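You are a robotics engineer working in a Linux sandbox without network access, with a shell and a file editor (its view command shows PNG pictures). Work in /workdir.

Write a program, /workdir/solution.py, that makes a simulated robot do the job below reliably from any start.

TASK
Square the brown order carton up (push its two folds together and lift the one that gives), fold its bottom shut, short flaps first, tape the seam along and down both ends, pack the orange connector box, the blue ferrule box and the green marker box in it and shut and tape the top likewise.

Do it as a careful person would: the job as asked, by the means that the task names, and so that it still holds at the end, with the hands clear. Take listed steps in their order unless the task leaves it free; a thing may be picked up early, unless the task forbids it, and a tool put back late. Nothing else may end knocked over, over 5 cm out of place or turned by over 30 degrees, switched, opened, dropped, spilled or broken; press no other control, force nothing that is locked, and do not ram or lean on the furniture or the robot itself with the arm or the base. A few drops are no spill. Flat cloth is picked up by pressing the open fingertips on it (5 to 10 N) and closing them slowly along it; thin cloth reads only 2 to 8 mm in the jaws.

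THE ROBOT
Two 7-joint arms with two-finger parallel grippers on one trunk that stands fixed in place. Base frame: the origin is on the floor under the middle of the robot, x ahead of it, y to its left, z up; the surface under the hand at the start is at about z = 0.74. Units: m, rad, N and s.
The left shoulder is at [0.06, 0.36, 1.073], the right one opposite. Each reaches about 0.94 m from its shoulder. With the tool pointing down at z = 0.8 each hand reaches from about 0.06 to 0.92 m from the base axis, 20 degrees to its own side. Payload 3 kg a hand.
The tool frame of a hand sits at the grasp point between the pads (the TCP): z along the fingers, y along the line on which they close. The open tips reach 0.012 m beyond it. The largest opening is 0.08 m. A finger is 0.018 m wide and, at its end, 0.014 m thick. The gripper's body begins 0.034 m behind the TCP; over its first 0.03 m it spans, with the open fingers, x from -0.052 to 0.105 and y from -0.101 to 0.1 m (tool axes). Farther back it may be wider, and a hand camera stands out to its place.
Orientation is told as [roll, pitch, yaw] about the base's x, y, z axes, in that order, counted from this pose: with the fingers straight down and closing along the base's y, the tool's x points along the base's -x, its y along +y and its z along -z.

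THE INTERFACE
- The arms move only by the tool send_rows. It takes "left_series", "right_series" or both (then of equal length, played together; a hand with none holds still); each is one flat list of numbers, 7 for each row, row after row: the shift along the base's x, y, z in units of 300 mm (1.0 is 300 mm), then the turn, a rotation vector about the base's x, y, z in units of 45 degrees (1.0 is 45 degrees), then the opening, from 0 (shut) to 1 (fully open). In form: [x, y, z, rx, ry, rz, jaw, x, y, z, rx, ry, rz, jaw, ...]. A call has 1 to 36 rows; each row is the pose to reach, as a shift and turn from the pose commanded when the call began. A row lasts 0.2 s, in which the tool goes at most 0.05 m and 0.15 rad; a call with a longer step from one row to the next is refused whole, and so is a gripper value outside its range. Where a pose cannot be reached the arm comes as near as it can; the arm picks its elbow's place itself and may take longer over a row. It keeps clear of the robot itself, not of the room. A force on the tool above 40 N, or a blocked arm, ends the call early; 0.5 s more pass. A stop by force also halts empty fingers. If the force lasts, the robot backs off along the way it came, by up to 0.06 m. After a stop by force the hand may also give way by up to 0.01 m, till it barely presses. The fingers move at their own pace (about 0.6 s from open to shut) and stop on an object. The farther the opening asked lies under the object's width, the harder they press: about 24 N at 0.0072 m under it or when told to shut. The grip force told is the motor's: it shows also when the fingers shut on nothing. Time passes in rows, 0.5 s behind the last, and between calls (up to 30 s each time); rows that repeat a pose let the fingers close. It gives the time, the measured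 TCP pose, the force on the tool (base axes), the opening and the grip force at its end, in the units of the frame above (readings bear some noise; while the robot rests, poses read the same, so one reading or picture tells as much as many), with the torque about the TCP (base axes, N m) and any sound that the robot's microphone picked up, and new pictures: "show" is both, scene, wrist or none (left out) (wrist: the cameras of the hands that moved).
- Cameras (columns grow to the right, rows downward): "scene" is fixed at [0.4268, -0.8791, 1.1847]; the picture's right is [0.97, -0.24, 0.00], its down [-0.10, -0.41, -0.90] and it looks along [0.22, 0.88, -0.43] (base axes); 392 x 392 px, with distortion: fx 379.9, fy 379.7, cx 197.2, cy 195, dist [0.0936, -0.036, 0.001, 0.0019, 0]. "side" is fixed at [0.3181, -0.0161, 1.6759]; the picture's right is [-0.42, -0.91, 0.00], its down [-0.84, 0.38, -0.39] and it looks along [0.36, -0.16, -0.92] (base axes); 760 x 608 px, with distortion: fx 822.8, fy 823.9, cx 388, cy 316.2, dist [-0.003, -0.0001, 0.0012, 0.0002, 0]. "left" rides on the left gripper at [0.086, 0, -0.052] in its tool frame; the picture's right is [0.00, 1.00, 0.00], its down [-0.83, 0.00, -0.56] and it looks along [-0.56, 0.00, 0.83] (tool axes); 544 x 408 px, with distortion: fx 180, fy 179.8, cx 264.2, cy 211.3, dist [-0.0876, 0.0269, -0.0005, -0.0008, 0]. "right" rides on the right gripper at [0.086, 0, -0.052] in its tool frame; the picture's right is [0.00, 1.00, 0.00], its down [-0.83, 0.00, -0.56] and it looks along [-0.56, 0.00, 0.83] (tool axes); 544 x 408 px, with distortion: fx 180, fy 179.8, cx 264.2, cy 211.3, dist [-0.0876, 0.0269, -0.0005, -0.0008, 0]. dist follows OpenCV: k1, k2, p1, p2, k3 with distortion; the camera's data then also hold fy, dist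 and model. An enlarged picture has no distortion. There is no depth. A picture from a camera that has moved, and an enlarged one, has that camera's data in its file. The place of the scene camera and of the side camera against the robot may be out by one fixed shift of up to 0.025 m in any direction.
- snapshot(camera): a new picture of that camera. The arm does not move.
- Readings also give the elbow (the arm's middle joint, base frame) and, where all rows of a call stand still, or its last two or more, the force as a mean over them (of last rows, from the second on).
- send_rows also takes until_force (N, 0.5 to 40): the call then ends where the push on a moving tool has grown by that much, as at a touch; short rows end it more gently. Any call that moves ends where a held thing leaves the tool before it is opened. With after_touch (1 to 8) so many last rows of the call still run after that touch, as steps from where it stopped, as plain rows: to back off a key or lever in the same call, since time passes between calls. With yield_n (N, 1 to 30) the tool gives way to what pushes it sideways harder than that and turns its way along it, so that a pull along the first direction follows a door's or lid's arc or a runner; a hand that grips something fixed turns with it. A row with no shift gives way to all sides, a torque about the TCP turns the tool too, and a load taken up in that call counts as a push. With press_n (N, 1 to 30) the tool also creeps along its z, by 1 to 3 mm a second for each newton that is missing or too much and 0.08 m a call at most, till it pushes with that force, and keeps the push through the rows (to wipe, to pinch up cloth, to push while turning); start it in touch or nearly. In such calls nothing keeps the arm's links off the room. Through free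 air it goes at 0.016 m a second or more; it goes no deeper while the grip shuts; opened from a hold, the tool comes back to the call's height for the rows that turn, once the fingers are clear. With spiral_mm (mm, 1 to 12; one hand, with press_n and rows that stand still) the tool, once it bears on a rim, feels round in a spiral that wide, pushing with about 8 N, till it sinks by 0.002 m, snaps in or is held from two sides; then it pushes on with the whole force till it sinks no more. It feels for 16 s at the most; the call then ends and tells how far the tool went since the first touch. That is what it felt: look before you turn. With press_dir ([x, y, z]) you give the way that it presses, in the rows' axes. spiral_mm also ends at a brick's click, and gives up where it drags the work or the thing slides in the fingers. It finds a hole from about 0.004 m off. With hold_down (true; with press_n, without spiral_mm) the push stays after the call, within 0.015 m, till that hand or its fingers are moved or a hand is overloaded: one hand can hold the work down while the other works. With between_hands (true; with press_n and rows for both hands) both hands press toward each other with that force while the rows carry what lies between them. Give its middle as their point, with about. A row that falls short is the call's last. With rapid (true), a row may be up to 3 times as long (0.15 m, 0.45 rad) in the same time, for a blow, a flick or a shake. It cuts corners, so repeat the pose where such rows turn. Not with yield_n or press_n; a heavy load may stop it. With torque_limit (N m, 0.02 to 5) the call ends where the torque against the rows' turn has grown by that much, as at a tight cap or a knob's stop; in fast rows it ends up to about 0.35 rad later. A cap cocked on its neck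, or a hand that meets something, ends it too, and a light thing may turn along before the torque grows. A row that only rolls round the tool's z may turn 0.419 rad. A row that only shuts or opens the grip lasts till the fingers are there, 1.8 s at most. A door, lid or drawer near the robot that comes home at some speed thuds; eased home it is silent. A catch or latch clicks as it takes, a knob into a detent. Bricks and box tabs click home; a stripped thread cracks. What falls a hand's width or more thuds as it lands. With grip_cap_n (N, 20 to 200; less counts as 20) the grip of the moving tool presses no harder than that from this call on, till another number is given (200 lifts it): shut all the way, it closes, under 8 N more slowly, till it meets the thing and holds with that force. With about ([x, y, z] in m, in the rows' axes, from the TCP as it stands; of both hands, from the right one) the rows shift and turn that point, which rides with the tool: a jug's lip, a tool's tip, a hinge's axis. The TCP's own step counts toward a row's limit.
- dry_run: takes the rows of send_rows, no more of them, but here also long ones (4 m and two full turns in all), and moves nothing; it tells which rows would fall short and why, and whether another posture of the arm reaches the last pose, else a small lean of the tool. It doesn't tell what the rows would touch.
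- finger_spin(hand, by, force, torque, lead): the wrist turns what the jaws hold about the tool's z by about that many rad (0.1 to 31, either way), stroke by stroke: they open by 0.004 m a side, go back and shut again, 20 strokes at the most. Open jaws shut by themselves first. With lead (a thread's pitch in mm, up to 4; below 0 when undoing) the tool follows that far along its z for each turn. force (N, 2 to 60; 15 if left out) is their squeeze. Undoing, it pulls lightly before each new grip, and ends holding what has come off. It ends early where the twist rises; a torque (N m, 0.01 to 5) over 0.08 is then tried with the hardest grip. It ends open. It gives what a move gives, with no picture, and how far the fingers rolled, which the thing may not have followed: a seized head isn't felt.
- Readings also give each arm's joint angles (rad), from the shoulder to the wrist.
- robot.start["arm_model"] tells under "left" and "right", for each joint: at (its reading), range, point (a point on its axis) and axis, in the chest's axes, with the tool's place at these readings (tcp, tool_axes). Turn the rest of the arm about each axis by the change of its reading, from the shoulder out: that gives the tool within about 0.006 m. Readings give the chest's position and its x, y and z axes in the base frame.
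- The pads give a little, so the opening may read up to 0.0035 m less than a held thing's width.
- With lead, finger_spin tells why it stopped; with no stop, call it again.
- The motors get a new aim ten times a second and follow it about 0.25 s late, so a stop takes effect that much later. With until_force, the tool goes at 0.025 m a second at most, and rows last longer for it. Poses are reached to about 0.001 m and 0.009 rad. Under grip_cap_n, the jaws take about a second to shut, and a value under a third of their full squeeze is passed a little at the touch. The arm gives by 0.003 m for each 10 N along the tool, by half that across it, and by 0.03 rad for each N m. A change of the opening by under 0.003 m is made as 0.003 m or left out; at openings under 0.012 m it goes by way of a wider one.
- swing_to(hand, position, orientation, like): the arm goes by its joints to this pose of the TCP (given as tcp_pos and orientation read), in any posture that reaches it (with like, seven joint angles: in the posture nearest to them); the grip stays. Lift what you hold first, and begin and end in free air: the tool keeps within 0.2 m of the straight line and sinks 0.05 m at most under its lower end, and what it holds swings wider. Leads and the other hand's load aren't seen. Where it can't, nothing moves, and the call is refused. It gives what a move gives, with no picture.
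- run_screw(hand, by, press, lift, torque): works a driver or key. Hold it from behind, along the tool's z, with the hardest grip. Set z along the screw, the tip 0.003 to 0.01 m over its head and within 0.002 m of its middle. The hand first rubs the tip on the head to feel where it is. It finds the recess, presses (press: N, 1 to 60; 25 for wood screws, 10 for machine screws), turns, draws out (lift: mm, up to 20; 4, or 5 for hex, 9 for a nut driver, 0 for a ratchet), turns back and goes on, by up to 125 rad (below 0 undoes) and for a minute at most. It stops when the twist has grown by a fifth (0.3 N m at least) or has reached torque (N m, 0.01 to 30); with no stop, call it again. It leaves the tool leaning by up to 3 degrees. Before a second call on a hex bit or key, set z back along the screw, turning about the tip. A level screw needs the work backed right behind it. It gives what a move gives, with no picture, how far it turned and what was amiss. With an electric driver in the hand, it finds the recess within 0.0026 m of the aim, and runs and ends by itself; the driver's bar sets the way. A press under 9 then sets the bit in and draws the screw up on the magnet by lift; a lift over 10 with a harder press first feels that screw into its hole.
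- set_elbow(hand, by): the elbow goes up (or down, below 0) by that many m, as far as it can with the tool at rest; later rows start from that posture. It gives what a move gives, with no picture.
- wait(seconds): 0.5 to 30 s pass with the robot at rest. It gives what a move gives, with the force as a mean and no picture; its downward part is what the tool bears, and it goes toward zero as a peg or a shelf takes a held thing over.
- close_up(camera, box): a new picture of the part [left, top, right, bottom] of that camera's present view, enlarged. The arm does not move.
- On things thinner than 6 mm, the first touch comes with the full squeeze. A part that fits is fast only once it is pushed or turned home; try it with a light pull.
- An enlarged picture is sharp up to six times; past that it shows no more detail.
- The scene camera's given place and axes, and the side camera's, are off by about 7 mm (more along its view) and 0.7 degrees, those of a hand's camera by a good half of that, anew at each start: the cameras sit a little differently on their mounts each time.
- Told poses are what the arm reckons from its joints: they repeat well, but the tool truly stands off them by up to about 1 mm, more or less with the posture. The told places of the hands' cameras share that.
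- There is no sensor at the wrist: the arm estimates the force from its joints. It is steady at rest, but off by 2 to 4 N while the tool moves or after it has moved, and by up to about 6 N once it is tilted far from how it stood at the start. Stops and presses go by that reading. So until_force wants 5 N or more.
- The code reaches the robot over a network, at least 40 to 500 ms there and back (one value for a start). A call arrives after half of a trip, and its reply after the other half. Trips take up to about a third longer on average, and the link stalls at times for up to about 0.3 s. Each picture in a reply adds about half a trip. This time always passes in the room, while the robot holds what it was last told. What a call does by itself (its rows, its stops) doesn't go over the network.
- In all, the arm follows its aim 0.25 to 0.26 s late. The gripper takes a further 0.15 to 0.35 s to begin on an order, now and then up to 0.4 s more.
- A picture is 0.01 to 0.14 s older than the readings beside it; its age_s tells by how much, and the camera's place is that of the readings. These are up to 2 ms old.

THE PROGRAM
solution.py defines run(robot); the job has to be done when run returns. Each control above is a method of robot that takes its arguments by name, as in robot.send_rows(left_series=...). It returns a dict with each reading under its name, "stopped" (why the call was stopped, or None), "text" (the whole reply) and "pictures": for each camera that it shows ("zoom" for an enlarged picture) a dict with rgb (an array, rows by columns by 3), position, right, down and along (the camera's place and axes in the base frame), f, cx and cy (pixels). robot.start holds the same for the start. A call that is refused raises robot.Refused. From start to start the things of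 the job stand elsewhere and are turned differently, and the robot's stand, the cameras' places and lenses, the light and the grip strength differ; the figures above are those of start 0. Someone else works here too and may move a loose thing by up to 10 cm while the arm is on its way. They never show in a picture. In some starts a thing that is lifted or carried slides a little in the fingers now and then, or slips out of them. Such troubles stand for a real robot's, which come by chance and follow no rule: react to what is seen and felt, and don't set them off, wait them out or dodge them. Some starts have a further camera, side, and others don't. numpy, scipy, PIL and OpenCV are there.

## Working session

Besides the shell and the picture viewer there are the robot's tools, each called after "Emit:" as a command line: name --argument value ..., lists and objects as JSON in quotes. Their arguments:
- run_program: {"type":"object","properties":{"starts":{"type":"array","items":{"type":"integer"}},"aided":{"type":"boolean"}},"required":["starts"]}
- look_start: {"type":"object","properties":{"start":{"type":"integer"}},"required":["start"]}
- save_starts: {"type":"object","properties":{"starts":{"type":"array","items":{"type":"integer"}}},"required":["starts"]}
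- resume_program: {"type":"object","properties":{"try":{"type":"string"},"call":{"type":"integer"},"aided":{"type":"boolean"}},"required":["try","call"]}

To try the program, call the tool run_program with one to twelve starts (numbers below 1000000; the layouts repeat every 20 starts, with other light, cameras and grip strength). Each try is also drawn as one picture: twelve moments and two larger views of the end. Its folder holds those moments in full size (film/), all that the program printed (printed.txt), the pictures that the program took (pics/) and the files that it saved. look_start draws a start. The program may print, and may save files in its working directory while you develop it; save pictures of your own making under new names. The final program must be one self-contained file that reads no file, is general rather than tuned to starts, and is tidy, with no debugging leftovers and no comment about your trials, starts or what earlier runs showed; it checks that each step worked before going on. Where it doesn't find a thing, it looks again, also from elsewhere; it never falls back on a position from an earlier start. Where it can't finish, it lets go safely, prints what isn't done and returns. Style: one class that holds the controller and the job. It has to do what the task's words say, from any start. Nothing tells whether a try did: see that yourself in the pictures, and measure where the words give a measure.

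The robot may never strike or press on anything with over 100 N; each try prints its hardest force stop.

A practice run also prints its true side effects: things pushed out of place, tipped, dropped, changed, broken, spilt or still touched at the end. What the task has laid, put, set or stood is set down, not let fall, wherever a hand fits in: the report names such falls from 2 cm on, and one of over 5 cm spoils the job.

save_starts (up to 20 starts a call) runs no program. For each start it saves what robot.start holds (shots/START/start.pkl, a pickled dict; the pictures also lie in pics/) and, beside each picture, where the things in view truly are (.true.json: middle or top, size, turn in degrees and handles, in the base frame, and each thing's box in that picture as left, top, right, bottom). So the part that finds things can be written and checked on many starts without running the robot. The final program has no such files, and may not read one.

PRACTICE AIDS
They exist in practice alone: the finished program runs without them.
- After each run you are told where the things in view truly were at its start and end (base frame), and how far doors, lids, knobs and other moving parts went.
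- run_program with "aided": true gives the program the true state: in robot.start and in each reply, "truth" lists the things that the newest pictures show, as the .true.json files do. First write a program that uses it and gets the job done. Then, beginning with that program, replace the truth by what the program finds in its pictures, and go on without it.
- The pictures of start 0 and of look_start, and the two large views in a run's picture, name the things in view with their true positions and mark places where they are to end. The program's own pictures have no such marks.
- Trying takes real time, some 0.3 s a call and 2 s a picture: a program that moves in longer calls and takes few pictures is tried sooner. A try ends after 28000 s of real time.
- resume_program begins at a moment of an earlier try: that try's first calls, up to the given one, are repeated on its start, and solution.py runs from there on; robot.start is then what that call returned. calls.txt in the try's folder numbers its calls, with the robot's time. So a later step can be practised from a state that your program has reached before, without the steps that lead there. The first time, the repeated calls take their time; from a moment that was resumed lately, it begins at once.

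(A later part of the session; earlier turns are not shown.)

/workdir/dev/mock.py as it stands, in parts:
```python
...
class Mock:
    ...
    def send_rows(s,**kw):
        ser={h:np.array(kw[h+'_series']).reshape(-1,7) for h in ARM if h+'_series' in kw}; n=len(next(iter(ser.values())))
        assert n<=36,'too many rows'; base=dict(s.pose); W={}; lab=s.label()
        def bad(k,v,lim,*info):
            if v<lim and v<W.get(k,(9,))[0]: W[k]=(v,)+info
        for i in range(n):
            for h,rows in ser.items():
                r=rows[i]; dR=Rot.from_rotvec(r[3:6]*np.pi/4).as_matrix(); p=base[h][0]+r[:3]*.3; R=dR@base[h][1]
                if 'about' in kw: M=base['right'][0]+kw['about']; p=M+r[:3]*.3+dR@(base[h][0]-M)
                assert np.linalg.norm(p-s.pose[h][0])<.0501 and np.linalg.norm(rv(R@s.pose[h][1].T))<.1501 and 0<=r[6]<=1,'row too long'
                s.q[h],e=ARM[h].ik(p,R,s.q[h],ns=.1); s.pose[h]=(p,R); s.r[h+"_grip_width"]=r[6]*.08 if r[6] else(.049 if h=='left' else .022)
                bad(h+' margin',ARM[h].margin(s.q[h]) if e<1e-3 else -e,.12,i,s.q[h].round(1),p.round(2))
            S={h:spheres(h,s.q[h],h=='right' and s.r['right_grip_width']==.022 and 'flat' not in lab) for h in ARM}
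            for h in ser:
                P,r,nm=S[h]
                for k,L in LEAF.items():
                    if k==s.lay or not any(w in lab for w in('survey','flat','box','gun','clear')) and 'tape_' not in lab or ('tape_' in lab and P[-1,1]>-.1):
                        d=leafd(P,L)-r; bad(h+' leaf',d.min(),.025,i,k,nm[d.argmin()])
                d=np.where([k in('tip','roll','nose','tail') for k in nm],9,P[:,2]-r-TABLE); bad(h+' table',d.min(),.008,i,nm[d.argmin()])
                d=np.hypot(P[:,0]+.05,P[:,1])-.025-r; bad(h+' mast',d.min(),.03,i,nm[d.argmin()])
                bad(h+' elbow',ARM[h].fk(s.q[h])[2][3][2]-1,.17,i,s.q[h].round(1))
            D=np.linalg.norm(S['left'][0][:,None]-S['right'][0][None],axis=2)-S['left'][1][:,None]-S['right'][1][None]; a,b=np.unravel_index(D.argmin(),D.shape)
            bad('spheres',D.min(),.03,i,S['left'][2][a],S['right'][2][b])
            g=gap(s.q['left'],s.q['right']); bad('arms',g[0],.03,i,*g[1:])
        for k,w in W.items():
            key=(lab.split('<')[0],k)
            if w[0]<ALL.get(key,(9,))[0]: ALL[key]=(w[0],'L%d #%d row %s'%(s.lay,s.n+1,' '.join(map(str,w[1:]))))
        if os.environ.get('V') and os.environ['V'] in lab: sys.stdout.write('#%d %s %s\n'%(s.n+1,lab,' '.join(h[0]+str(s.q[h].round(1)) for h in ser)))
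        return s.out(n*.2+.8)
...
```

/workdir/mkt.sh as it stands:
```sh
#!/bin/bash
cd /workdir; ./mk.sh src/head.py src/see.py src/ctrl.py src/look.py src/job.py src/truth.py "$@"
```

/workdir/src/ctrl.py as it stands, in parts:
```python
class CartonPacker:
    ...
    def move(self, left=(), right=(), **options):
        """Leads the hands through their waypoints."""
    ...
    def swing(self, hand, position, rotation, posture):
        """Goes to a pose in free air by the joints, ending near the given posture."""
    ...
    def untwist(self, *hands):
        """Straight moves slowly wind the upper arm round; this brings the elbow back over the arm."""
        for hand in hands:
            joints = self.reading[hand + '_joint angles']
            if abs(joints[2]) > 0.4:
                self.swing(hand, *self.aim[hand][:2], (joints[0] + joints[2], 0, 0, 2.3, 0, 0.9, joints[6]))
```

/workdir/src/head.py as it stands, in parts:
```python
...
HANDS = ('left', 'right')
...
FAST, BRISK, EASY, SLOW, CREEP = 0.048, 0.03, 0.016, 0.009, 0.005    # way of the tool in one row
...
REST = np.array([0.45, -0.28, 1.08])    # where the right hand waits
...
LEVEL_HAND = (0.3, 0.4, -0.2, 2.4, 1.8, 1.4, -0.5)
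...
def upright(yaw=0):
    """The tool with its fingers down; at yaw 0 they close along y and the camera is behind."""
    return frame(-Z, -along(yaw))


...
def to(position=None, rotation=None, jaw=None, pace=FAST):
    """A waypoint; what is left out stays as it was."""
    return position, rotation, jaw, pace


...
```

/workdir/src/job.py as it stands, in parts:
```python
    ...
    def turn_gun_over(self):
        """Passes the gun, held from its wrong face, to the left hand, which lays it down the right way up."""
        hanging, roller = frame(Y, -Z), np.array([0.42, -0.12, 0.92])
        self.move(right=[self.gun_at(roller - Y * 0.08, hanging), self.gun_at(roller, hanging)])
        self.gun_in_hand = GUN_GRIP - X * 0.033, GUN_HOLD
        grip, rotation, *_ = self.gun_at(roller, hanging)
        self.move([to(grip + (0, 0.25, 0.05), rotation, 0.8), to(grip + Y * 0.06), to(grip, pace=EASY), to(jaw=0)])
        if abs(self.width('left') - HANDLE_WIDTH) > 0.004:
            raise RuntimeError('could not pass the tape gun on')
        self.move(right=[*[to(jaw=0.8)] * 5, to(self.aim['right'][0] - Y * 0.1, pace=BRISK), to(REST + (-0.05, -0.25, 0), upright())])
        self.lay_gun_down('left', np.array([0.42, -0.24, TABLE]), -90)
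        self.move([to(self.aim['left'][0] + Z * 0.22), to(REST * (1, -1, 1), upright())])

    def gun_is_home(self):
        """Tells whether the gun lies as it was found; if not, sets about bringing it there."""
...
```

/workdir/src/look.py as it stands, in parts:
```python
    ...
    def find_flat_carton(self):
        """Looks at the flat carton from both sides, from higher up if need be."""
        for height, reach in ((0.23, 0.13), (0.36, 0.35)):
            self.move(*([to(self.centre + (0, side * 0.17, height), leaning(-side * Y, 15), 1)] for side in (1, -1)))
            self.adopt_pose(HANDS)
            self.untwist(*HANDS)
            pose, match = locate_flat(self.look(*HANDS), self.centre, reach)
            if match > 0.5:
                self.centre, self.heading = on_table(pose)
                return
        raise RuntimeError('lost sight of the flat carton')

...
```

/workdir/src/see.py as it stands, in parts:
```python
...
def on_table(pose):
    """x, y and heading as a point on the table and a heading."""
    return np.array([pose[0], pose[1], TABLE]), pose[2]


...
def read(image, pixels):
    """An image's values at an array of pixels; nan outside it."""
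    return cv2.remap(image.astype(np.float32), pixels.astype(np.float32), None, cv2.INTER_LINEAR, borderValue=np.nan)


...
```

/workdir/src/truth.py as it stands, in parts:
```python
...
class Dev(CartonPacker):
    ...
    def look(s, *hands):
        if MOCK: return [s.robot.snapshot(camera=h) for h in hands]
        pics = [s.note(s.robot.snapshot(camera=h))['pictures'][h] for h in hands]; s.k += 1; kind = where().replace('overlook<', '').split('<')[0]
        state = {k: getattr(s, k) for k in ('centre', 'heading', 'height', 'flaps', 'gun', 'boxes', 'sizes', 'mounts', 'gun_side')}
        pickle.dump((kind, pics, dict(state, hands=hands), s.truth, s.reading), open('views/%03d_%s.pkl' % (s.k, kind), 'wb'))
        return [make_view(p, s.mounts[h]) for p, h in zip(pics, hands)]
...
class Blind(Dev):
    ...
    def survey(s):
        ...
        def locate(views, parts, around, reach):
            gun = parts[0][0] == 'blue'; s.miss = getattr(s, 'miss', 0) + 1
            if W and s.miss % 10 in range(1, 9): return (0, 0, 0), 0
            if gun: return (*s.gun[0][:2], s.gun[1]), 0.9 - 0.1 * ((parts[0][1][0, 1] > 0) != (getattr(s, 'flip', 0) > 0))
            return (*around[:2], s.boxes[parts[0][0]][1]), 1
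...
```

```bash
cd /workdir; python - <<'E'
import re
p='src/job.py'; s=open(p).read()
s=s.replace("""        self.move([to(grip + (0, 0.25, 0.05), rotation, 0.8), to(grip + Y * 0.06), to(grip, pace=EASY), to(jaw=0)])
""","""        self.swing('left', grip + (0.03, 0.2, 0.03), rotation, LEVEL_HAND)
        self.move([to(grip + Y * 0.06, jaw=0.8), to(grip, pace=EASY), to(jaw=0)])
""")
open(p,'w').write(s)
p='src/look.py'; s=open(p).read()
s=s.replace("""            if match > 0.5:
                self.centre, self.heading = on_table(pose)""","""            if match > 0.35:
                self.centre, self.heading = on_table(pose)""")
open(p,'w').write(s)
p='src/truth.py'; s=open(p).read()
s=s.replace("""s.miss = getattr(s, 'miss', 0) + 1
            if W and s.miss % 10 in range(1, 9): return (0, 0, 0), 0""","""s.miss = getattr(s, 'miss', 0) + 1
            if W and s.miss % 30 in range(1, 9): return (0, 0, 0), 0""")
open(p,'w').write(s)
p='dev/mock.py'; s=open(p).read()
s=s.replace("(.049 if h=='left' else .022)","(.049 if h=='left' and 'gun' not in lab else .022)")
open(p,'w').write(s)
E
./mkt.sh;  echo WORST; WORST=1 python dev/mock.py 17 13 | grep -v 'carry_box\|pick_box\|fold_\|spread\|tape_\|shift'; echo FLIP; FLIP=1 python dev/mock.py 17 4| grep -v 'carry_box\|pick_box\|fold_\|spread\|tape_\|shift'
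```

```text
WORST
mock 17: calls 349, t 716 swings 21 
mock 13: calls 350, t 713 swings 22 
lay_flat_carton right margin 0.023 L17 #57 row 5 [-0.2 -0.1 0.2 3. 0.1 0.3 -1.5] [ 0.37 -0.35 0.84]
square_up left table 0.004 L17 #67 row 24 cam
overlook left mast 0.020 L17 #70 row 10 fore
lay_gun_down right margin 0.097 L17 #123 row 11 [ 0.3 -0.3 -1. 2.9 -0.7 0.5 -0. ] [ 0.34 -0.51 0.87]
turn_over right leaf 0.025 L17 #190 row 6 17 body
FLIP
mock 17: calls 348, t 806 swings 19 
mock 4: calls 346, t 809 swings 17 
lay_flat_carton right margin 0.023 L17 #32 row 2 [-0.2 -0.1 0.2 3. 0.1 0.3 -1.5] [ 0.37 -0.35 0.84]
square_up left table 0.004 L17 #38 row 23 cam
lay_gun_down right margin 0.049 L17 #170 row 6 [ 0.4 -0.2 -0.6 3. -0.4 0.4 0.7] [ 0.37 -0.4 0.86]
turn_gun_over arms 0.009 L4 #326 row 7 fing fing
turn_gun_over spheres 0.015 L4 #326 row 7 tip tip
over_gun right margin 0.048 L17 #101 row 10 [ 0.5 -0.3 -0.1 2.8 -0. 0.7 2. ] [ 0.4 -0.2 0.94]
take_gun right margin 0.020 L4 #165 row 1 [ 0.4 0.2 0.1 2.8 -0.1 0.2 2.1] [ 0.4 -0.2 0.79]
gun_is_home right margin 0.067 L4 #167 row 2 [ 0.5 0. -0.1 2.8 0. 0.3 2. ] [ 0.4 -0.2 0.85]
turn_over right leaf 0.025 L17 #184 row 6 17 body
overlook left margin 0.083 L17 #285 row 5 [ 0.4 -0.8 -0.2 3. -0.3 0.8 0.4] [0.37 0.29 1.02]
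over_gun right mast -0.025 L4 #331 row 9 fore
over_gun right elbow 0.155 L4 #331 row 10 [ 2.2 1.4 -1.8 2.6 1.3 1.5 1.1]
take_gun right mast -0.034 L4 #336 row 1 fore
take_gun right elbow 0.127 L4 #336 row 3 [ 2.1 1.3 -1.3 2.6 1.7 1.2 1. ]
gun_is_home right mast -0.032 L4 #338 row 0 fore
gun_is_home right elbow 0.144 L4 #338 row 0 [ 2.1 1.3 -1.3 2.6 1.6 1.2 1.1]
lay_gun_down right mast -0.024 L4 #339 row 0 fore
lay_gun_down right elbow 0.140 L4 #339 row 18 [ 0.7 1.3 -1.2 2.1 1.5 1.1 -1.6]
overlook right mast -0.030 L4 #343 row 1 fore
overlook right elbow 0.109 L4 #343 row 5 [ 2.4 1.5 -1.9 2.5 1.3 1.6 -0.1]
```

```bash
cd /workdir; python - <<'E'
p='src/job.py'; s=open(p).read()
s=s.replace("""        self.move([to(self.aim['left'][0] + Z * 0.22), to(REST * (1, -1, 1), upright())])
""","""        self.move([to(self.aim['left'][0] + Z * 0.22), to(REST * (1, -1, 1), upright())])
        self.untwist(*HANDS)
""")
open(p,'w').write(s)
E
./mkt.sh; FLIP=1 python dev/mock.py 4| grep 'mock\|gun'
```

```text
mock 4: calls 354, t 833 swings 25 
turn_gun_over arms 0.009 L4 #157 row 7 fing fing
turn_gun_over spheres 0.015 L4 #157 row 7 tip tip
```

Emit:
run_program --starts '[17,3,4,13,10,5]' --aided true

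```text
start 17: the program ran to its end; ended at 718 s after 322 calls; force stops 0; side effects: none; picture: runs/045_start17/film.png
truly, at the start (base frame, m): brown order carton middle [0.394, -0.118, 0.742], turned -100.0 degrees; orange connector box middle [0.446, 0.136, 0.76], turned -171.0 degrees; brown order carton inside top [0.351, -0.11, 0.823], turned -100.0 degrees; blue ferrule box middle [0.326, 0.223, 0.758], turned 141.0 degrees; green marker box middle [0.649, 0.158, 0.756], turned 18.0 degrees; brown order carton back top flap middle [0.456, -0.292, 0.751], turned to 0.0 degrees (shut 90.0, open 0.0); brown order carton front top flap middle [0.484, -0.134, 0.742], turned to 0.0 degrees (shut 90.0, open 0.0); brown order carton back wall middle [0.366, -0.275, 0.751], turned to 178.0 degrees (shut 90.0, open 0.0); brown order carton left top flap middle [0.486, -0.104, 0.748], turned to 0.0 degrees (shut 90.0, open 0.0); carton leaflet middle [0.723, -0.205, 0.873], turned -90.0 degrees; brown order carton left wall middle [0.4, -0.088, 0.748], turned to 2.0 degrees (shut 90.0, open 0.0); brown order carton back bottom flap middle [0.276, -0.259, 0.751], turned to 0.0 degrees (shut 90.0, open 0.0); brown order carton front bottom flap middle [0.305, -0.102, 0.742], turned to 0.0 degrees (shut 90.0, open 0.0); brown order carton left bottom flap middle [0.314, -0.073, 0.748], turned to 0.0 degrees (shut 90.0, open 0.0); blue tape gun middle [0.454, -0.494, 0.769], turned -1.0 degrees
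truly, at the end (base frame, m): brown order carton middle [0.519, 0.043, 0.792], turned -169.0 degrees; orange connector box middle [0.502, 0.129, 0.763], turned 101.0 degrees; brown order carton inside top [0.504, 0.123, 0.748], turned -169.0 degrees; blue ferrule box middle [0.434, 0.115, 0.765], turned 100.0 degrees; green marker box middle [0.579, 0.142, 0.763], turned 101.0 degrees; brown order carton back top flap middle [0.49, 0.163, 0.843], turned to 90.2 degrees (shut 90.0, open 0.0); brown order carton left top flap middle [0.571, 0.134, 0.839], turned to 89.9 degrees (shut 90.0, open 0.0); brown order carton right top flap middle [0.431, 0.111, 0.839], turned to 89.9 degrees (shut 90.0, open 0.0); brown order carton back wall middle [0.483, 0.203, 0.792], turned to 92.4 degrees (shut 90.0, open 0.0); brown order carton front top flap middle [0.512, 0.083, 0.843], turned to 90.2 degrees (shut 90.0, open 0.0); blue tape gun middle [0.356, -0.246, 0.769], turned -42.0 degrees; brown order carton left wall middle [0.611, 0.143, 0.792], turned to 87.6 degrees (shut 90.0, open 0.0); brown order carton right wall middle [0.391, 0.102, 0.792], turned to 87.6 degrees (shut 90.0, open 0.0); brown order carton back bottom flap middle [0.49, 0.163, 0.742], turned to 90.0 degrees (shut 90.0, open 0.0); brown order carton left bottom flap middle [0.571, 0.134, 0.745], turned to 89.7 degrees (shut 90.0, open 0.0); brown order carton front bottom flap middle [0.512, 0.083, 0.742], turned to 90.0 degrees (shut 90.0, open 0.0)
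truly, parts that move: brown order carton back top flap turns from 90 (shut) to 0 (open) degrees: 0 at the start, -44.6 to 90.3 on the way, 90.2 at the end; brown order carton front top flap turns from 90 (shut) to 0 (open) degrees: 0 at the start, -44.5 to 90.3 on the way, 90.2 at the end; brown order carton back wall turns from 90 (shut) to 0 (open) degrees: 178 at the start, 90.4 to 178 on the way, 92.4 at the end; brown order carton left top flap turns from 90 (shut) to 0 (open) degrees: 0 at the start, -43.1 to 102.8 on the way, 89.9 at the end; brown order carton left wall turns from 90 (shut) to 0 (open) degrees: 2 at the start, 2 to 89.6 on the way, 87.6 at the end; brown order carton back bottom flap turns from 90 (shut) to 0 (open) degrees: 0 at the start, -0.2 to 90.3 on the way, 90 at the end; brown order carton front bottom flap turns from 90 (shut) to 0 (open) degrees: 0 at the start, -0.3 to 90.3 on the way, 90 at the end; brown order carton left bottom flap turns from 90 (shut) to 0 (open) degrees: 0 at the start, 0 to 166.1 on the way, 89.7 at the end

start 3: the program ran to its end; ended at 178 s after 80 calls; force stops 0; side effects: none; picture: runs/045_start3/film.png
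truly, at the start (base frame, m): brown order carton middle [0.379, -0.024, 0.742], turned -72.0 degrees; orange connector box middle [0.366, 0.286, 0.76], turned -137.0 degrees; brown order carton inside top [0.336, -0.038, 0.823], turned -72.0 degrees; blue ferrule box middle [0.354, 0.166, 0.758], turned -137.0 degrees; green marker box middle [0.596, 0.235, 0.756], turned 120.0 degrees; carton leaflet middle [0.786, -0.177, 0.873], turned -101.0 degrees; brown order carton back top flap middle [0.514, -0.149, 0.751], turned to 0.0 degrees (shut 90.0, open 0.0); brown order carton back wall middle [0.427, -0.177, 0.751], turned to 178.0 degrees (shut 90.0, open 0.0); blue tape gun middle [0.45, -0.421, 0.769], turned 5.0 degrees; brown order carton front top flap middle [0.466, 0.003, 0.742], turned to 0.0 degrees (shut 90.0, open 0.0); brown order carton back bottom flap middle [0.34, -0.204, 0.751], turned to 0.0 degrees (shut 90.0, open 0.0); brown order carton left top flap middle [0.453, 0.031, 0.748], turned to 0.0 degrees (shut 90.0, open 0.0); brown order carton left wall middle [0.37, 0.005, 0.748], turned to 2.0 degrees (shut 90.0, open 0.0)
truly, at the end (base frame, m): brown order carton middle [0.494, 0.208, 0.871], turned -170.0 degrees; orange connector box middle [0.72, 0.326, 0.76], turned -90.0 degrees; brown order carton inside top [0.508, 0.127, 0.916], turned -170.0 degrees; blue ferrule box middle [0.64, 0.325, 0.758], turned -90.0 degrees; green marker box middle [0.799, 0.325, 0.756], turned 90.0 degrees; brown order carton left bottom flap middle [0.575, 0.141, 0.919], turned to 89.6 degrees (shut 90.0, open 0.0); brown order carton front bottom flap middle [0.5, 0.176, 0.946], turned to 53.3 degrees (shut 90.0, open 0.0); brown order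 carton back bottom flap middle [0.51, 0.078, 0.946], turned to 53.3 degrees (shut 90.0, open 0.0); brown order carton left wall middle [0.615, 0.146, 0.871], turned to 87.6 degrees (shut 90.0, open 0.0); brown order carton right bottom flap middle [0.435, 0.113, 0.919], turned to 89.6 degrees (shut 90.0, open 0.0); brown order carton back wall middle [0.516, 0.046, 0.871], turned to 92.4 degrees (shut 90.0, open 0.0); brown order carton left top flap middle [0.615, 0.146, 0.784], turned to -0.0 degrees (shut 90.0, open 0.0); brown order carton right wall middle [0.395, 0.107, 0.871], turned to 87.6 degrees (shut 90.0, open 0.0); blue tape gun middle [0.45, -0.421, 0.769], turned 5.0 degrees; brown order carton front top flap middle [0.494, 0.207, 0.78], turned to 1.4 degrees (shut 90.0, open 0.0); brown order carton back top flap middle [0.516, 0.046, 0.78], turned to 1.3 degrees (shut 90.0, open 0.0)
truly, parts that move: brown order carton back top flap turns from 90 (shut) to 0 (open) degrees: 0 at the start, -1.4 to 1.3 on the way, 1.3 at the end; brown order carton back wall turns from 90 (shut) to 0 (open) degrees: 178 at the start, 90.4 to 178 on the way, 92.4 at the end; brown order carton front top flap turns from 90 (shut) to 0 (open) degrees: 0 at the start, 0 to 1.4 on the way, 1.4 at the end; brown order carton back bottom flap turns from 90 (shut) to 0 (open) degrees: 0 at the start, -0.1 to 90.3 on the way, 53.3 at the end; brown order carton left top flap turns from 90 (shut) to 0 (open) degrees: 0 at the start, 0 to 0 on the way, -0 at the end; brown order carton left wall turns from 90 (shut) to 0 (open) degrees: 2 at the start, 2 to 89.6 on the way, 87.6 at the end; brown order carton left bottom flap turns from 90 (shut) to 0 (open) degrees: 0 at the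 start, 0 to 164.1 on the way, 89.6 at the end; brown order carton front bottom flap turns from 90 (shut) to 0 (open) degrees: 0 at the start, -0.4 to 90.3 on the way, 53.3 at the end

start 4: the program ran to its end; ended at 356 s after 148 calls; force stops 1, the hardest at 40 N; side effects: none; picture: runs/045_start4/film.png
truly, at the start (base frame, m): brown order carton middle [0.61, -0.179, 0.742], turned -79.0 degrees; orange connector box middle [0.464, 0.026, 0.76], turned 154.0 degrees; brown order carton inside top [0.567, -0.188, 0.823], turned -79.0 degrees; blue ferrule box middle [0.75, 0.095, 0.758], turned 93.0 degrees; green marker box middle [0.61, 0.067, 0.756], turned -43.0 degrees; brown order carton back bottom flap middle [0.552, -0.353, 0.751], turned to 0.0 degrees (shut 90.0, open 0.0); brown order carton right bottom flap middle [0.561, -0.382, 0.745], turned to -0.0 degrees (shut 90.0, open 0.0); brown order carton back wall middle [0.641, -0.336, 0.751], turned to 178.0 degrees (shut 90.0, open 0.0); brown order carton front bottom flap middle [0.521, -0.197, 0.742], turned to 0.0 degrees (shut 90.0, open 0.0); blue tape gun middle [0.593, -0.562, 0.769], turned 22.0 degrees; brown order carton left bottom flap middle [0.519, -0.166, 0.748], turned to 0.0 degrees (shut 90.0, open 0.0); brown order carton back top flap middle [0.731, -0.318, 0.751], turned to 0.0 degrees (shut 90.0, open 0.0); brown order carton right top flap middle [0.733, -0.348, 0.745], turned to -0.0 degrees (shut 90.0, open 0.0); brown order carton left wall middle [0.605, -0.149, 0.748], turned to 2.0 degrees (shut 90.0, open 0.0); brown order carton front top flap middle [0.7, -0.161, 0.742], turned to 0.0 degrees (shut 90.0, open 0.0); brown order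 carton left top flap middle [0.69, -0.132, 0.748], turned to 0.0 degrees (shut 90.0, open 0.0)
truly, at the end (base frame, m): brown order carton middle [0.514, -0.062, 0.792], turned -164.0 degrees; orange connector box middle [0.639, 0.324, 0.76], turned 90.0 degrees; brown order carton inside top [0.492, 0.017, 0.748], turned -164.0 degrees; blue ferrule box middle [0.8, 0.327, 0.758], turned 90.0 degrees; green marker box middle [0.719, 0.325, 0.756], turned -90.0 degrees; brown order carton front top flap middle [0.515, -0.066, 0.884], turned to -5.6 degrees (shut 90.0, open 0.0); brown order carton back top flap middle [0.463, 0.096, 0.884], turned to -3.2 degrees (shut 90.0, open 0.0); brown order carton right top flap middle [0.382, -0.014, 0.88], turned to 0.0 degrees (shut 90.0, open 0.0); brown order carton left top flap middle [0.597, 0.046, 0.88], turned to 0.0 degrees (shut 90.0, open 0.0); brown order carton back wall middle [0.464, 0.094, 0.792], turned to 92.4 degrees (shut 90.0, open 0.0); brown order carton right wall middle [0.381, -0.014, 0.792], turned to 87.6 degrees (shut 90.0, open 0.0); brown order carton left wall middle [0.597, 0.046, 0.792], turned to 87.6 degrees (shut 90.0, open 0.0); brown order carton front bottom flap middle [0.503, -0.023, 0.742], turned to 90.2 degrees (shut 90.0, open 0.0); brown order carton back bottom flap middle [0.475, 0.055, 0.742], turned to 90.1 degrees (shut 90.0, open 0.0); brown order carton right bottom flap middle [0.42, -0.001, 0.746], turned to 89.9 degrees (shut 90.0, open 0.0); brown order carton left bottom flap middle [0.558, 0.034, 0.746], turned to 89.9 degrees (shut 90.0, open 0.0)
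truly, parts that move: brown order carton back bottom flap turns from 90 (shut) to 0 (open) degrees: 0 at the start, -0.3 to 90.3 on the way, 90.1 at the end; brown order carton right bottom flap turns from 90 (shut) to 0 (open) degrees: -0 at the start, -0 to 165.5 on the way, 89.9 at the end; brown order carton back wall turns from 90 (shut) to 0 (open) degrees: 178 at the start, 90.3 to 178 on the way, 92.4 at the end; brown order carton front bottom flap turns from 90 (shut) to 0 (open) degrees: 0 at the start, -0.3 to 90.3 on the way, 90.2 at the end; brown order carton left bottom flap turns from 90 (shut) to 0 (open) degrees: 0 at the start, 0 to 166.5 on the way, 89.9 at the end; brown order carton back top flap turns from 90 (shut) to 0 (open) degrees: 0 at the start, -16 to 2.2 on the way, -3.2 at the end; brown order carton right top flap turns from 90 (shut) to 0 (open) degrees: -0 at the start, -0 to -0 on the way, 0 at the end; brown order carton left wall turns from 90 (shut) to 0 (open) degrees: 2 at the start, 2 to 89.7 on the way, 87.6 at the end

start 13: the program ran to its end; ended at 286 s after 134 calls; force stops 0; side effects: none; picture: runs/045_start13/film.png
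truly, at the start (base frame, m): brown order carton middle [0.485, -0.055, 0.742], turned -119.0 degrees; orange connector box middle [0.301, 0.18, 0.76], turned -148.0 degrees; brown order carton inside top [0.446, -0.034, 0.823], turned -119.0 degrees; blue ferrule box middle [0.347, 0.306, 0.758], turned -150.0 degrees; green marker box middle [0.533, 0.243, 0.756], turned -112.0 degrees; carton leaflet middle [0.823, -0.071, 0.873], turned -95.0 degrees; brown order carton left top flap middle [0.576, -0.072, 0.748], turned to 0.0 degrees (shut 90.0, open 0.0); brown order carton front top flap middle [0.565, -0.1, 0.742], turned to 0.0 degrees (shut 90.0, open 0.0); brown order carton left wall middle [0.5, -0.029, 0.748], turned to 2.0 degrees (shut 90.0, open 0.0); brown order carton back top flap middle [0.487, -0.24, 0.751], turned to 0.0 degrees (shut 90.0, open 0.0); brown order carton left bottom flap middle [0.423, 0.013, 0.748], turned to 0.0 degrees (shut 90.0, open 0.0); brown order carton back wall middle [0.407, -0.195, 0.751], turned to 178.0 degrees (shut 90.0, open 0.0); brown order carton front bottom flap middle [0.405, -0.011, 0.742], turned to 0.0 degrees (shut 90.0, open 0.0); blue tape gun middle [0.499, -0.414, 0.769], turned 7.0 degrees; brown order carton back bottom flap middle [0.327, -0.151, 0.751], turned to 0.0 degrees (shut 90.0, open 0.0)
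truly, at the end (base frame, m): brown order carton middle [0.517, 0.04, 0.871], turned 14.0 degrees; orange connector box middle [0.639, 0.325, 0.76], turned -90.0 degrees; brown order carton inside top [0.497, 0.119, 0.916], turned 14.0 degrees; blue ferrule box middle [0.719, 0.322, 0.758], turned -90.0 degrees; green marker box middle [0.8, 0.323, 0.756], turned -90.0 degrees; brown order carton back bottom flap middle [0.493, 0.161, 0.922], turned to 90.2 degrees (shut 90.0, open 0.0); brown order carton back wall middle [0.483, 0.2, 0.871], turned to 92.4 degrees (shut 90.0, open 0.0); brown order carton left bottom flap middle [0.431, 0.101, 0.918], turned to 90.0 degrees (shut 90.0, open 0.0); brown order carton front bottom flap middle [0.507, 0.08, 0.922], turned to 90.2 degrees (shut 90.0, open 0.0); brown order carton right wall middle [0.608, 0.148, 0.871], turned to 87.6 degrees (shut 90.0, open 0.0); brown order carton left wall middle [0.391, 0.093, 0.871], turned to 87.6 degrees (shut 90.0, open 0.0); brown order carton back top flap middle [0.483, 0.201, 0.78], turned to -0.5 degrees (shut 90.0, open 0.0); blue tape gun middle [0.392, -0.338, 0.769], turned 15.0 degrees; brown order carton right top flap middle [0.608, 0.147, 0.784], turned to 0.0 degrees (shut 90.0, open 0.0); brown order carton left top flap middle [0.391, 0.093, 0.784], turned to 0.0 degrees (shut 90.0, open 0.0); brown order carton front top flap middle [0.517, 0.041, 0.78], turned to 1.1 degrees (shut 90.0, open 0.0)
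truly, parts that move: brown order carton left top flap turns from 90 (shut) to 0 (open) degrees: 0 at the start, 0 to 0 on the way, 0 at the end; brown order carton front top flap turns from 90 (shut) to 0 (open) degrees: 0 at the start, 0 to 1.7 on the way, 1.1 at the end; brown order carton left wall turns from 90 (shut) to 0 (open) degrees: 2 at the start, 2 to 89.7 on the way, 87.6 at the end; brown order carton back top flap turns from 90 (shut) to 0 (open) degrees: 0 at the start, -1.2 to 1.2 on the way, -0.5 at the end; brown order carton left bottom flap turns from 90 (shut) to 0 (open) degrees: 0 at the start, 0 to 167.3 on the way, 90 at the end; brown order carton back wall turns from 90 (shut) to 0 (open) degrees: 178 at the start, 90.3 to 178 on the way, 92.4 at the end; brown order carton front bottom flap turns from 90 (shut) to 0 (open) degrees: 0 at the start, -0.5 to 90.3 on the way, 90.2 at the end; brown order carton back bottom flap turns from 90 (shut) to 0 (open) degrees: 0 at the start, -0.3 to 90.3 on the way, 90.2 at the end

start 10: the program ran to its end; ended at 713 s after 283 calls; force stops 0; side effects: none; picture: runs/045_start10/film.png
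truly, at the start (base frame, m): brown order carton middle [0.425, -0.161, 0.742], turned 8.0 degrees; orange connector box middle [0.448, 0.199, 0.76], turned 109.0 degrees; brown order carton inside top [0.431, -0.205, 0.823], turned 8.0 degrees; blue ferrule box middle [0.418, 0.071, 0.758], turned -64.0 degrees; green marker box middle [0.62, 0.143, 0.756], turned -21.0 degrees; brown order carton front bottom flap middle [0.437, -0.251, 0.742], turned to 0.0 degrees (shut 90.0, open 0.0); brown order carton left bottom flap middle [0.407, -0.252, 0.748], turned to 0.0 degrees (shut 90.0, open 0.0); brown order carton back bottom flap middle [0.596, -0.23, 0.751], turned to 0.0 degrees (shut 90.0, open 0.0); brown order carton back top flap middle [0.571, -0.049, 0.751], turned to 0.0 degrees (shut 90.0, open 0.0); brown order carton left wall middle [0.395, -0.165, 0.748], turned to 2.0 degrees (shut 90.0, open 0.0); brown order carton right top flap middle [0.601, -0.048, 0.745], turned to -0.0 degrees (shut 90.0, open 0.0); brown order carton back wall middle [0.583, -0.139, 0.751], turned to 178.0 degrees (shut 90.0, open 0.0); brown order carton right bottom flap middle [0.625, -0.222, 0.745], turned to -0.0 degrees (shut 90.0, open 0.0); brown order carton left top flap middle [0.383, -0.078, 0.748], turned to 0.0 degrees (shut 90.0, open 0.0); brown order carton front top flap middle [0.412, -0.07, 0.742], turned to 0.0 degrees (shut 90.0, open 0.0); carton leaflet middle [0.857, -0.126, 0.873], turned -85.0 degrees
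truly, at the end (base frame, m): brown order carton middle [0.482, 0.201, 0.792], turned 13.0 degrees; orange connector box middle [0.499, 0.118, 0.763], turned -76.0 degrees; brown order carton inside top [0.501, 0.122, 0.748], turned 13.0 degrees; blue ferrule box middle [0.567, 0.137, 0.765], turned 105.0 degrees; green marker box middle [0.429, 0.102, 0.763], turned 104.0 degrees; brown order carton left top flap middle [0.433, 0.106, 0.839], turned to 89.9 degrees (shut 90.0, open 0.0); brown order carton front top flap middle [0.491, 0.162, 0.843], turned to 90.2 degrees (shut 90.0, open 0.0); brown order carton back top flap middle [0.512, 0.082, 0.843], turned to 90.1 degrees (shut 90.0, open 0.0); brown order carton left wall middle [0.393, 0.096, 0.792], turned to 89.2 degrees (shut 90.0, open 0.0); brown order carton back wall middle [0.522, 0.043, 0.792], turned to 90.8 degrees (shut 90.0, open 0.0); brown order carton left bottom flap middle [0.433, 0.106, 0.745], turned to 89.7 degrees (shut 90.0, open 0.0); brown order carton front bottom flap middle [0.491, 0.162, 0.742], turned to 90.0 degrees (shut 90.0, open 0.0); brown order carton back bottom flap middle [0.512, 0.082, 0.742], turned to 90.0 degrees (shut 90.0, open 0.0)
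truly, parts that move: brown order carton front bottom flap turns from 90 (shut) to 0 (open) degrees: 0 at the start, -0.3 to 90.3 on the way, 90 at the end; brown order carton left bottom flap turns from 90 (shut) to 0 (open) degrees: 0 at the start, 0 to 166.7 on the way, 89.7 at the end; brown order carton back bottom flap turns from 90 (shut) to 0 (open) degrees: 0 at the start, -0.4 to 90.3 on the way, 90 at the end; brown order carton back top flap turns from 90 (shut) to 0 (open) degrees: 0 at the start, -44.1 to 90.3 on the way, 90.1 at the end; brown order carton left wall turns from 90 (shut) to 0 (open) degrees: 2 at the start, 2 to 90 on the way, 89.2 at the end; brown order carton right top flap turns from 90 (shut) to 0 (open) degrees: -0 at the start, -42.8 to 103.5 on the way, 89.9 at the end; brown order carton back wall turns from 90 (shut) to 0 (open) degrees: 178 at the start, 90 to 178 on the way, 90.8 at the end; brown order carton right bottom flap turns from 90 (shut) to 0 (open) degrees: -0 at the start, -0.1 to 163.6 on the way, 89.8 at the end

start 5: the program ran to its end; ended at 814 s after 295 calls; force stops 0; side effects: none; picture: runs/045_start5/film.png
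truly, at the start (base frame, m): brown order carton middle [0.556, -0.112, 0.742], turned -116.0 degrees; orange connector box middle [0.453, 0.244, 0.76], turned -92.0 degrees; brown order carton inside top [0.516, -0.093, 0.823], turned -116.0 degrees; blue ferrule box middle [0.388, 0.043, 0.758], turned 10.0 degrees; green marker box middle [0.578, 0.152, 0.756], turned 123.0 degrees; brown order carton front top flap middle [0.638, -0.152, 0.742], turned to 0.0 degrees (shut 90.0, open 0.0); brown order carton back top flap middle [0.569, -0.296, 0.751], turned to 0.0 degrees (shut 90.0, open 0.0); brown order carton left top flap middle [0.648, -0.123, 0.748], turned to 0.0 degrees (shut 90.0, open 0.0); brown order carton back wall middle [0.487, -0.256, 0.751], turned to 178.0 degrees (shut 90.0, open 0.0); brown order carton left wall middle [0.569, -0.085, 0.748], turned to 2.0 degrees (shut 90.0, open 0.0); blue tape gun middle [0.615, -0.449, 0.769], turned 12.0 degrees; brown order carton left bottom flap middle [0.49, -0.047, 0.748], turned to 0.0 degrees (shut 90.0, open 0.0); brown order carton front bottom flap middle [0.474, -0.073, 0.742], turned to 0.0 degrees (shut 90.0, open 0.0); carton leaflet middle [0.921, -0.108, 0.873], turned -92.0 degrees; brown order carton back bottom flap middle [0.404, -0.217, 0.751], turned to 0.0 degrees (shut 90.0, open 0.0); brown order carton right bottom flap middle [0.395, -0.246, 0.745], turned to -0.0 degrees (shut 90.0, open 0.0)
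truly, at the end (base frame, m): brown order carton middle [0.481, 0.204, 0.792], turned 12.0 degrees; orange connector box middle [0.499, 0.119, 0.763], turned 102.0 degrees; brown order carton inside top [0.498, 0.124, 0.748], turned 12.0 degrees; blue ferrule box middle [0.568, 0.136, 0.765], turned 102.0 degrees; green marker box middle [0.426, 0.104, 0.763], turned -78.0 degrees; brown order carton front top flap middle [0.489, 0.164, 0.843], turned to 90.0 degrees (shut 90.0, open 0.0); brown order carton left top flap middle [0.431, 0.112, 0.839], turned to 89.7 degrees (shut 90.0, open 0.0); brown order carton back top flap middle [0.512, 0.085, 0.843], turned to 90.0 degrees (shut 90.0, open 0.0); brown order carton left wall middle [0.391, 0.102, 0.792], turned to 87.6 degrees (shut 90.0, open 0.0); brown order carton back wall middle [0.521, 0.045, 0.792], turned to 92.4 degrees (shut 90.0, open 0.0); brown order carton right top flap middle [0.571, 0.137, 0.839], turned to 89.7 degrees (shut 90.0, open 0.0); brown order carton left bottom flap middle [0.431, 0.112, 0.745], turned to 89.7 degrees (shut 90.0, open 0.0); brown order carton front bottom flap middle [0.489, 0.164, 0.742], turned to 90.0 degrees (shut 90.0, open 0.0); brown order carton back bottom flap middle [0.512, 0.085, 0.742], turned to 90.0 degrees (shut 90.0, open 0.0); brown order carton right wall middle [0.61, 0.147, 0.792], turned to 87.6 degrees (shut 90.0, open 0.0)
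truly, parts that move: brown order carton front top flap turns from 90 (shut) to 0 (open) degrees: 0 at the start, -44.4 to 90.3 on the way, 90 at the end; brown order carton back top flap turns from 90 (shut) to 0 (open) degrees: 0 at the start, -44 to 90.3 on the way, 90 at the end; brown order carton left top flap turns from 90 (shut) to 0 (open) degrees: 0 at the start, -44 to 103.6 on the way, 89.7 at the end; brown order carton back wall turns from 90 (shut) to 0 (open) degrees: 178 at the start, 90.1 to 178 on the way, 92.4 at the end; brown order carton left wall turns from 90 (shut) to 0 (open) degrees: 2 at the start, 2 to 89.9 on the way, 87.6 at the end; brown order carton left bottom flap turns from 90 (shut) to 0 (open) degrees: 0 at the start, 0 to 167.9 on the way, 89.7 at the end; brown order carton front bottom flap turns from 90 (shut) to 0 (open) degrees: 0 at the start, -0.6 to 90.3 on the way, 90 at the end; brown order carton back bottom flap turns from 90 (shut) to 0 (open) degrees: 0 at the start, -0.4 to 90.3 on the way, 90 at the end
```

```bash
cd /workdir; for s in 17 3 4 13 10 5; do echo == $s; grep -c . runs/045_start$s/log.txt; grep 'taped\|Stopped\|packed\|left the\|Traceback\|survey\|side -1' runs/045_start$s/log.txt | cut -c1-260 | sed 's/  */ /g'; done; S=3 ./lgs 200 8; S=4 ./lgs 200 14
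```

```text
== 17
299
#1 t2 overlook<survey |l p[0.421 0.199 1.1 ] |r p[ 0.42 -0.34 1.1 ] 
#4 t6 survey<survey |l p[0.5 0.2 1.02] |r p[ 0.5 -0.36 1.06] 
 V2 survey cpu0.5 flat err [1.3 0.8] 0.4 gun err [-0.2 2.4] 0.3 z0.769 tilt0 age0 err [-0. 1.1] 0.6 z0.756 tilt0 age0 err [1.3 0.2] -0.2 z0.758 tilt0 age0 err [ 1.7 -0.2] -0.5 z0.760 tilt0 age0 [ 1. 0. -5. 1. 0. -1.] [ 0. 2. -4. 2. 1. -4.]
#20 t31 carry_box<park_box |l p[0.481 0.163 0.819] e[-238.6 -162. -40.7] stopped in row 4 (left hand): the held thing left the tool; the commanded pose is now the measured one
#85 t181 tape_along<tape_near_half |r p[ 0.405 -0.337 0.942] e[ -26.2 -447. -204.9] w0.0 g32 M[0.1 0. 0. ] stopped in row 8 (right hand): the held thing left the tool; the commanded pose is now the measured one
 V24 taped False
 V29 taped True
#155 t337 tape_along<tape_near_half |r p[ 0.402 -0.395 0.902] e[ -41.9 -502.5 -244.7] w0.0 g32 M[-0. 0.1 -0.1] stopped in row 6 (right hand): the held thing left the tool; the commanded pose is now the measured one
 V38 taped False
 V43 taped True
#243 t542 carry_box<pack_box |l p[0.724 0.327 0.943] e[257.7 205.2 -50.6] stopped in row 5 (left hand): the held thing left the tool; the commanded pose is now the measured one
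#292 t675 lay_gun_down<tape_near_half |r p[ 0.377 -0.324 0.943] e[-38.5 185.8 52.3] w0.0 g22 M[0.4 0.2 0.1] stopped in row 7 (right hand): the held thing left the tool; the commanded pose is now the measured one
Stopped: could not take the tape gun. Not done: tape the top.
== 3
67
#1 t2 overlook<survey |l p[0.421 0.201 1.1 ] |r p[ 0.421 -0.34 1.1 ] 
#4 t6 survey<survey |l p[0.499 0.199 1.021] e[-1.3 -1. 0.7] |r p[ 0.499 -0.361 1.06 ] 
 V2 survey cpu0.5 flat err [0.9 0.3] -0.1 gun err [2. 0.7] 0.4 z0.769 tilt0 age0 err [ 0.6 -1.9] 0.1 z0.756 tilt0 age0 err [ 0.7 -3.5] -0.5 z0.758 tilt0 age0 err [ 2.2 -2.9] -0.5 z0.760 tilt0 age0 [ 3. -1. 1. -2. 1. -3.] [-2. -0. -5. 0. -1. -2.]
 V16 gun side -1 err [ 6.8 -12.1] 50.4 z0.769 tilt0 age0
 V18 gun side -1 err [74.3 10.6] -176.5 z0.769 tilt0 age0
Stopped: could not take the tape gun. Not done: tape the bottom, turn the carton over, pack the boxes, fold the top, tape the top.
== 4
130
#1 t2 overlook<survey |l p[0.421 0.2 1.1 ] |r p[ 0.421 -0.34 1.1 ] 
#4 t6 survey<survey |l p[0.499 0.2 1.02 ] |r p[ 0.499 -0.36 1.06 ] 
 V2 survey cpu0.5 flat err [-2.1 -0.3] 0.3 gun err [-0.6 1.2] -0.3 z0.769 tilt0 age0 err [-0.3 0.9] 0.3 z0.756 tilt0 age0 err [-1.5 0.9] 0.4 z0.758 tilt0 age0 err [-0.2 -0.2] 2.0 z0.760 tilt0 age0 [-1. 2. 11. 5. 2. 6.] [ 1. 0. 2. 1. -3. 1.]
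 V19 taped True
 V26 taped True
Stopped: stopped in row 22 (left hand): the force on the tool passed its limit at 40 N (the readings are from after the stop); the commanded pose is now the measured one. Not done: pack the boxes, fold the top, tape the top.
== 13
116
#1 t3 overlook<survey |l p[0.421 0.2 1.1 ] |r p[ 0.421 -0.34 1.1 ] e[1.2 0. 0.5] 
#4 t6 survey<survey |l p[0.499 0.199 1.02 ] |r p[ 0.499 -0.36 1.06 ] e[-1.3 -0.5 -0.3] 
 V2 survey cpu0.5 flat err [0.3 2. ] 0.6 gun err [0.8 1.7] 0.1 z0.769 tilt0 age0 err [ 0.4 -0.8] -0.7 z0.756 tilt0 age0 err [ 1.5 -0.9] -0.1 z0.758 tilt0 age0 err [ 3. -1.4] -0.4 z0.760 tilt0 age0 [ 0. -0. 7. -1. -1. 1.] [ 0. 0. 2. 1. -2. 3.]
 V19 taped True
#117 t255 tape_along<tape_near_half |r p[ 0.407 -0.287 0.932] e[ -36.2 -397.1 -214.5] w0.0 g28 M[ 0.2 -0.1 -0.3] stopped in row 8 (right hand): the held thing left the tool; the commanded pose is now the measured one
 V28 gun side -1 err [71.8 13.1] 167.4 z0.769 tilt0 age0
Stopped: row 1 steps farther than a row can; nothing moved. Not done: tape the bottom, turn the carton over, pack the boxes, fold the top, tape the top.
== 10
256
#1 t2 overlook<survey |l p[0.421 0.199 1.1 ] |r p[ 0.421 -0.34 1.1 ] 
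#4 t7 survey<survey |l p[0.498 0.201 1.019] e[-1.5 0.7 -1.1] |r p[ 0.499 -0.36 1.06 ] 
 V2 survey cpu0.5 flat err [-0.4 -1. ] -0.5 gun err [1. 0.7] 0.2 z0.769 tilt0 age0 err [-1.1 2.3] 1.0 z0.756 tilt0 age0 err [-0.6 -0.2] 0.3 z0.758 tilt0 age0 err [-2.5 -0.7] 1.2 z0.760 tilt0 age0 [ 1. 4. 1. 6. -5. 2.] [ 1. -2. 6. -2. 4. 8.]
 V21 taped True
 V28 taped True
 V47 taped True
 V54 taped True
The carton is packed and taped.
== 5
267
#1 t3 overlook<survey |l p[0.421 0.2 1.1 ] |r p[ 0.422 -0.34 1.1 ] e[ 1.7 0.3 -0.3] 
#4 t8 survey<survey |l p[0.5 0.2 1.02] |r p[ 0.498 -0.36 1.061] e[-2.3 -0.5 0.6] 
 V2 survey cpu0.5 flat err [-1.7 1.9] 0.3 gun err [-0.4 2.5] 0.5 z0.769 tilt0 age0 err [-3.3 0.7] -0.3 z0.756 tilt0 age0 err [-2. 1.3] 0.6 z0.758 tilt0 age0 err [ 0.5 -0.9] -2.2 z0.760 tilt0 age0 [-2. 3. 2. 3. 3. 5.] [ 3. 3. -2. 3. -3. -4.]
 V19 taped True
 V26 taped True
 V43 taped False
 V48 taped True
 V55 taped True
The carton is packed and taped.
/workdir/runs/045_start3
 V16 gun side -1 err [6.8 -12.1] 50.4 z0.769 tilt0 age0
#75 t168 over_gun<take_gun |r p[0.447 -0.478 0.938] 
 V17 gun side 1 err [1.9 1.4] 0.9 z0.769 tilt0 age0
#77 t170 over_gun<take_gun |r p[0.412 -0.441 0.938] 
 V18 gun side -1 err [74.3 10.6] -176.5 z0.769 tilt0 age0
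#79 t173 let_go<<module> |r p[0.412 -0.441 1.1] 
#80 t178 let_go<<module> |l p[0.612 0.144 1.096] e[-0.9 -0.1 -4.2] 
Stopped: could not take the tape gun. Not done: tape the bottom, turn the carton over, pack the boxes, fold the top, tape the top.
/workdir/runs/045_start4
 V26 taped True
#137 t322 turn_over<<module> |l p[0.477 0.216 0.86] e[-0.7 2.2 -0.4] F[-1. 8. 1.] |r p[0.535 0.03 0.861] e[1.2 -2.6 0.1] 
#138 t326 roll<turn_over |l p[0.433 0.201 0.854] F[-0. 12. 1.] |r p[0.491 0.015 0.853] F[4. -12. -2.] 
#139 t328 turn_over<<module> |l p[0.428 0.212 0.851] e[0.5 -5.3 0.4] F[5. -1. 1.] |r p[0.491 0.006 0.85] e[-3.2 5.6 0.3] 
#140 t334 turn_over<<module> |l p[0.43 0.203 0.869] e[-0.9 4.1 -0.3] F[-2. 11. 5.] |r p[0.489 0.015 0.87] e[1.9 -2.8 0.9] F[3. -7. 3.] 
#141 t337 roll<turn_over |l p[0.45 0.206 0.807] F[-3. 11. 2.] |r p[0.511 0.021 0.806] F[8. -11. -1.] 
#142 t340 turn_over<<module> |l p[0.42 0.307 0.992] e[1.2 -3.3 0.5] |r p[0.536 -0.074 0.993] e[-4.5 7. 0.9] 
#143 t344 overlook<find_carton |l p[0.417 0.276 1.079] e[1.7 -4.2 0.7] |r p[0.41 -0.053 1.079] e[-4.8 6.7 0.8] 
 V27 carton [0.463 0.111] 14.6 d[-2. 1.] -2.7 err[0.2 -1.2] 0.1 age0 [2. 2. 2. -1. 3.] cpu0.1
 flaps [2. 2. -1. 3.] kbf=90 ktf=1 fbf=90 ftf=1 lbf=90 lw=88 rbf=90 
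#146 t350 spread_top<pack |l p[0.441 0.195 0.909] e[0.6 -2.9 -45.8] |r p[0.484 0.026 0.91] e[-1.1 3.1 -45.3] stopped in row 22 (left hand): the force on the tool passed its limit at 40 N (the readings
#147 t353 let_go<<module> |r p[0.489 0.012 1.1] 
#148 t356 let_go<<module> |l p[0.436 0.211 1.1] 
Stopped: stopped in row 22 (left hand): the force on the tool passed its limit at 40 N (the readings are from after the stop); the commanded pose is now the measured one. Not done: pack the boxes, fol
```

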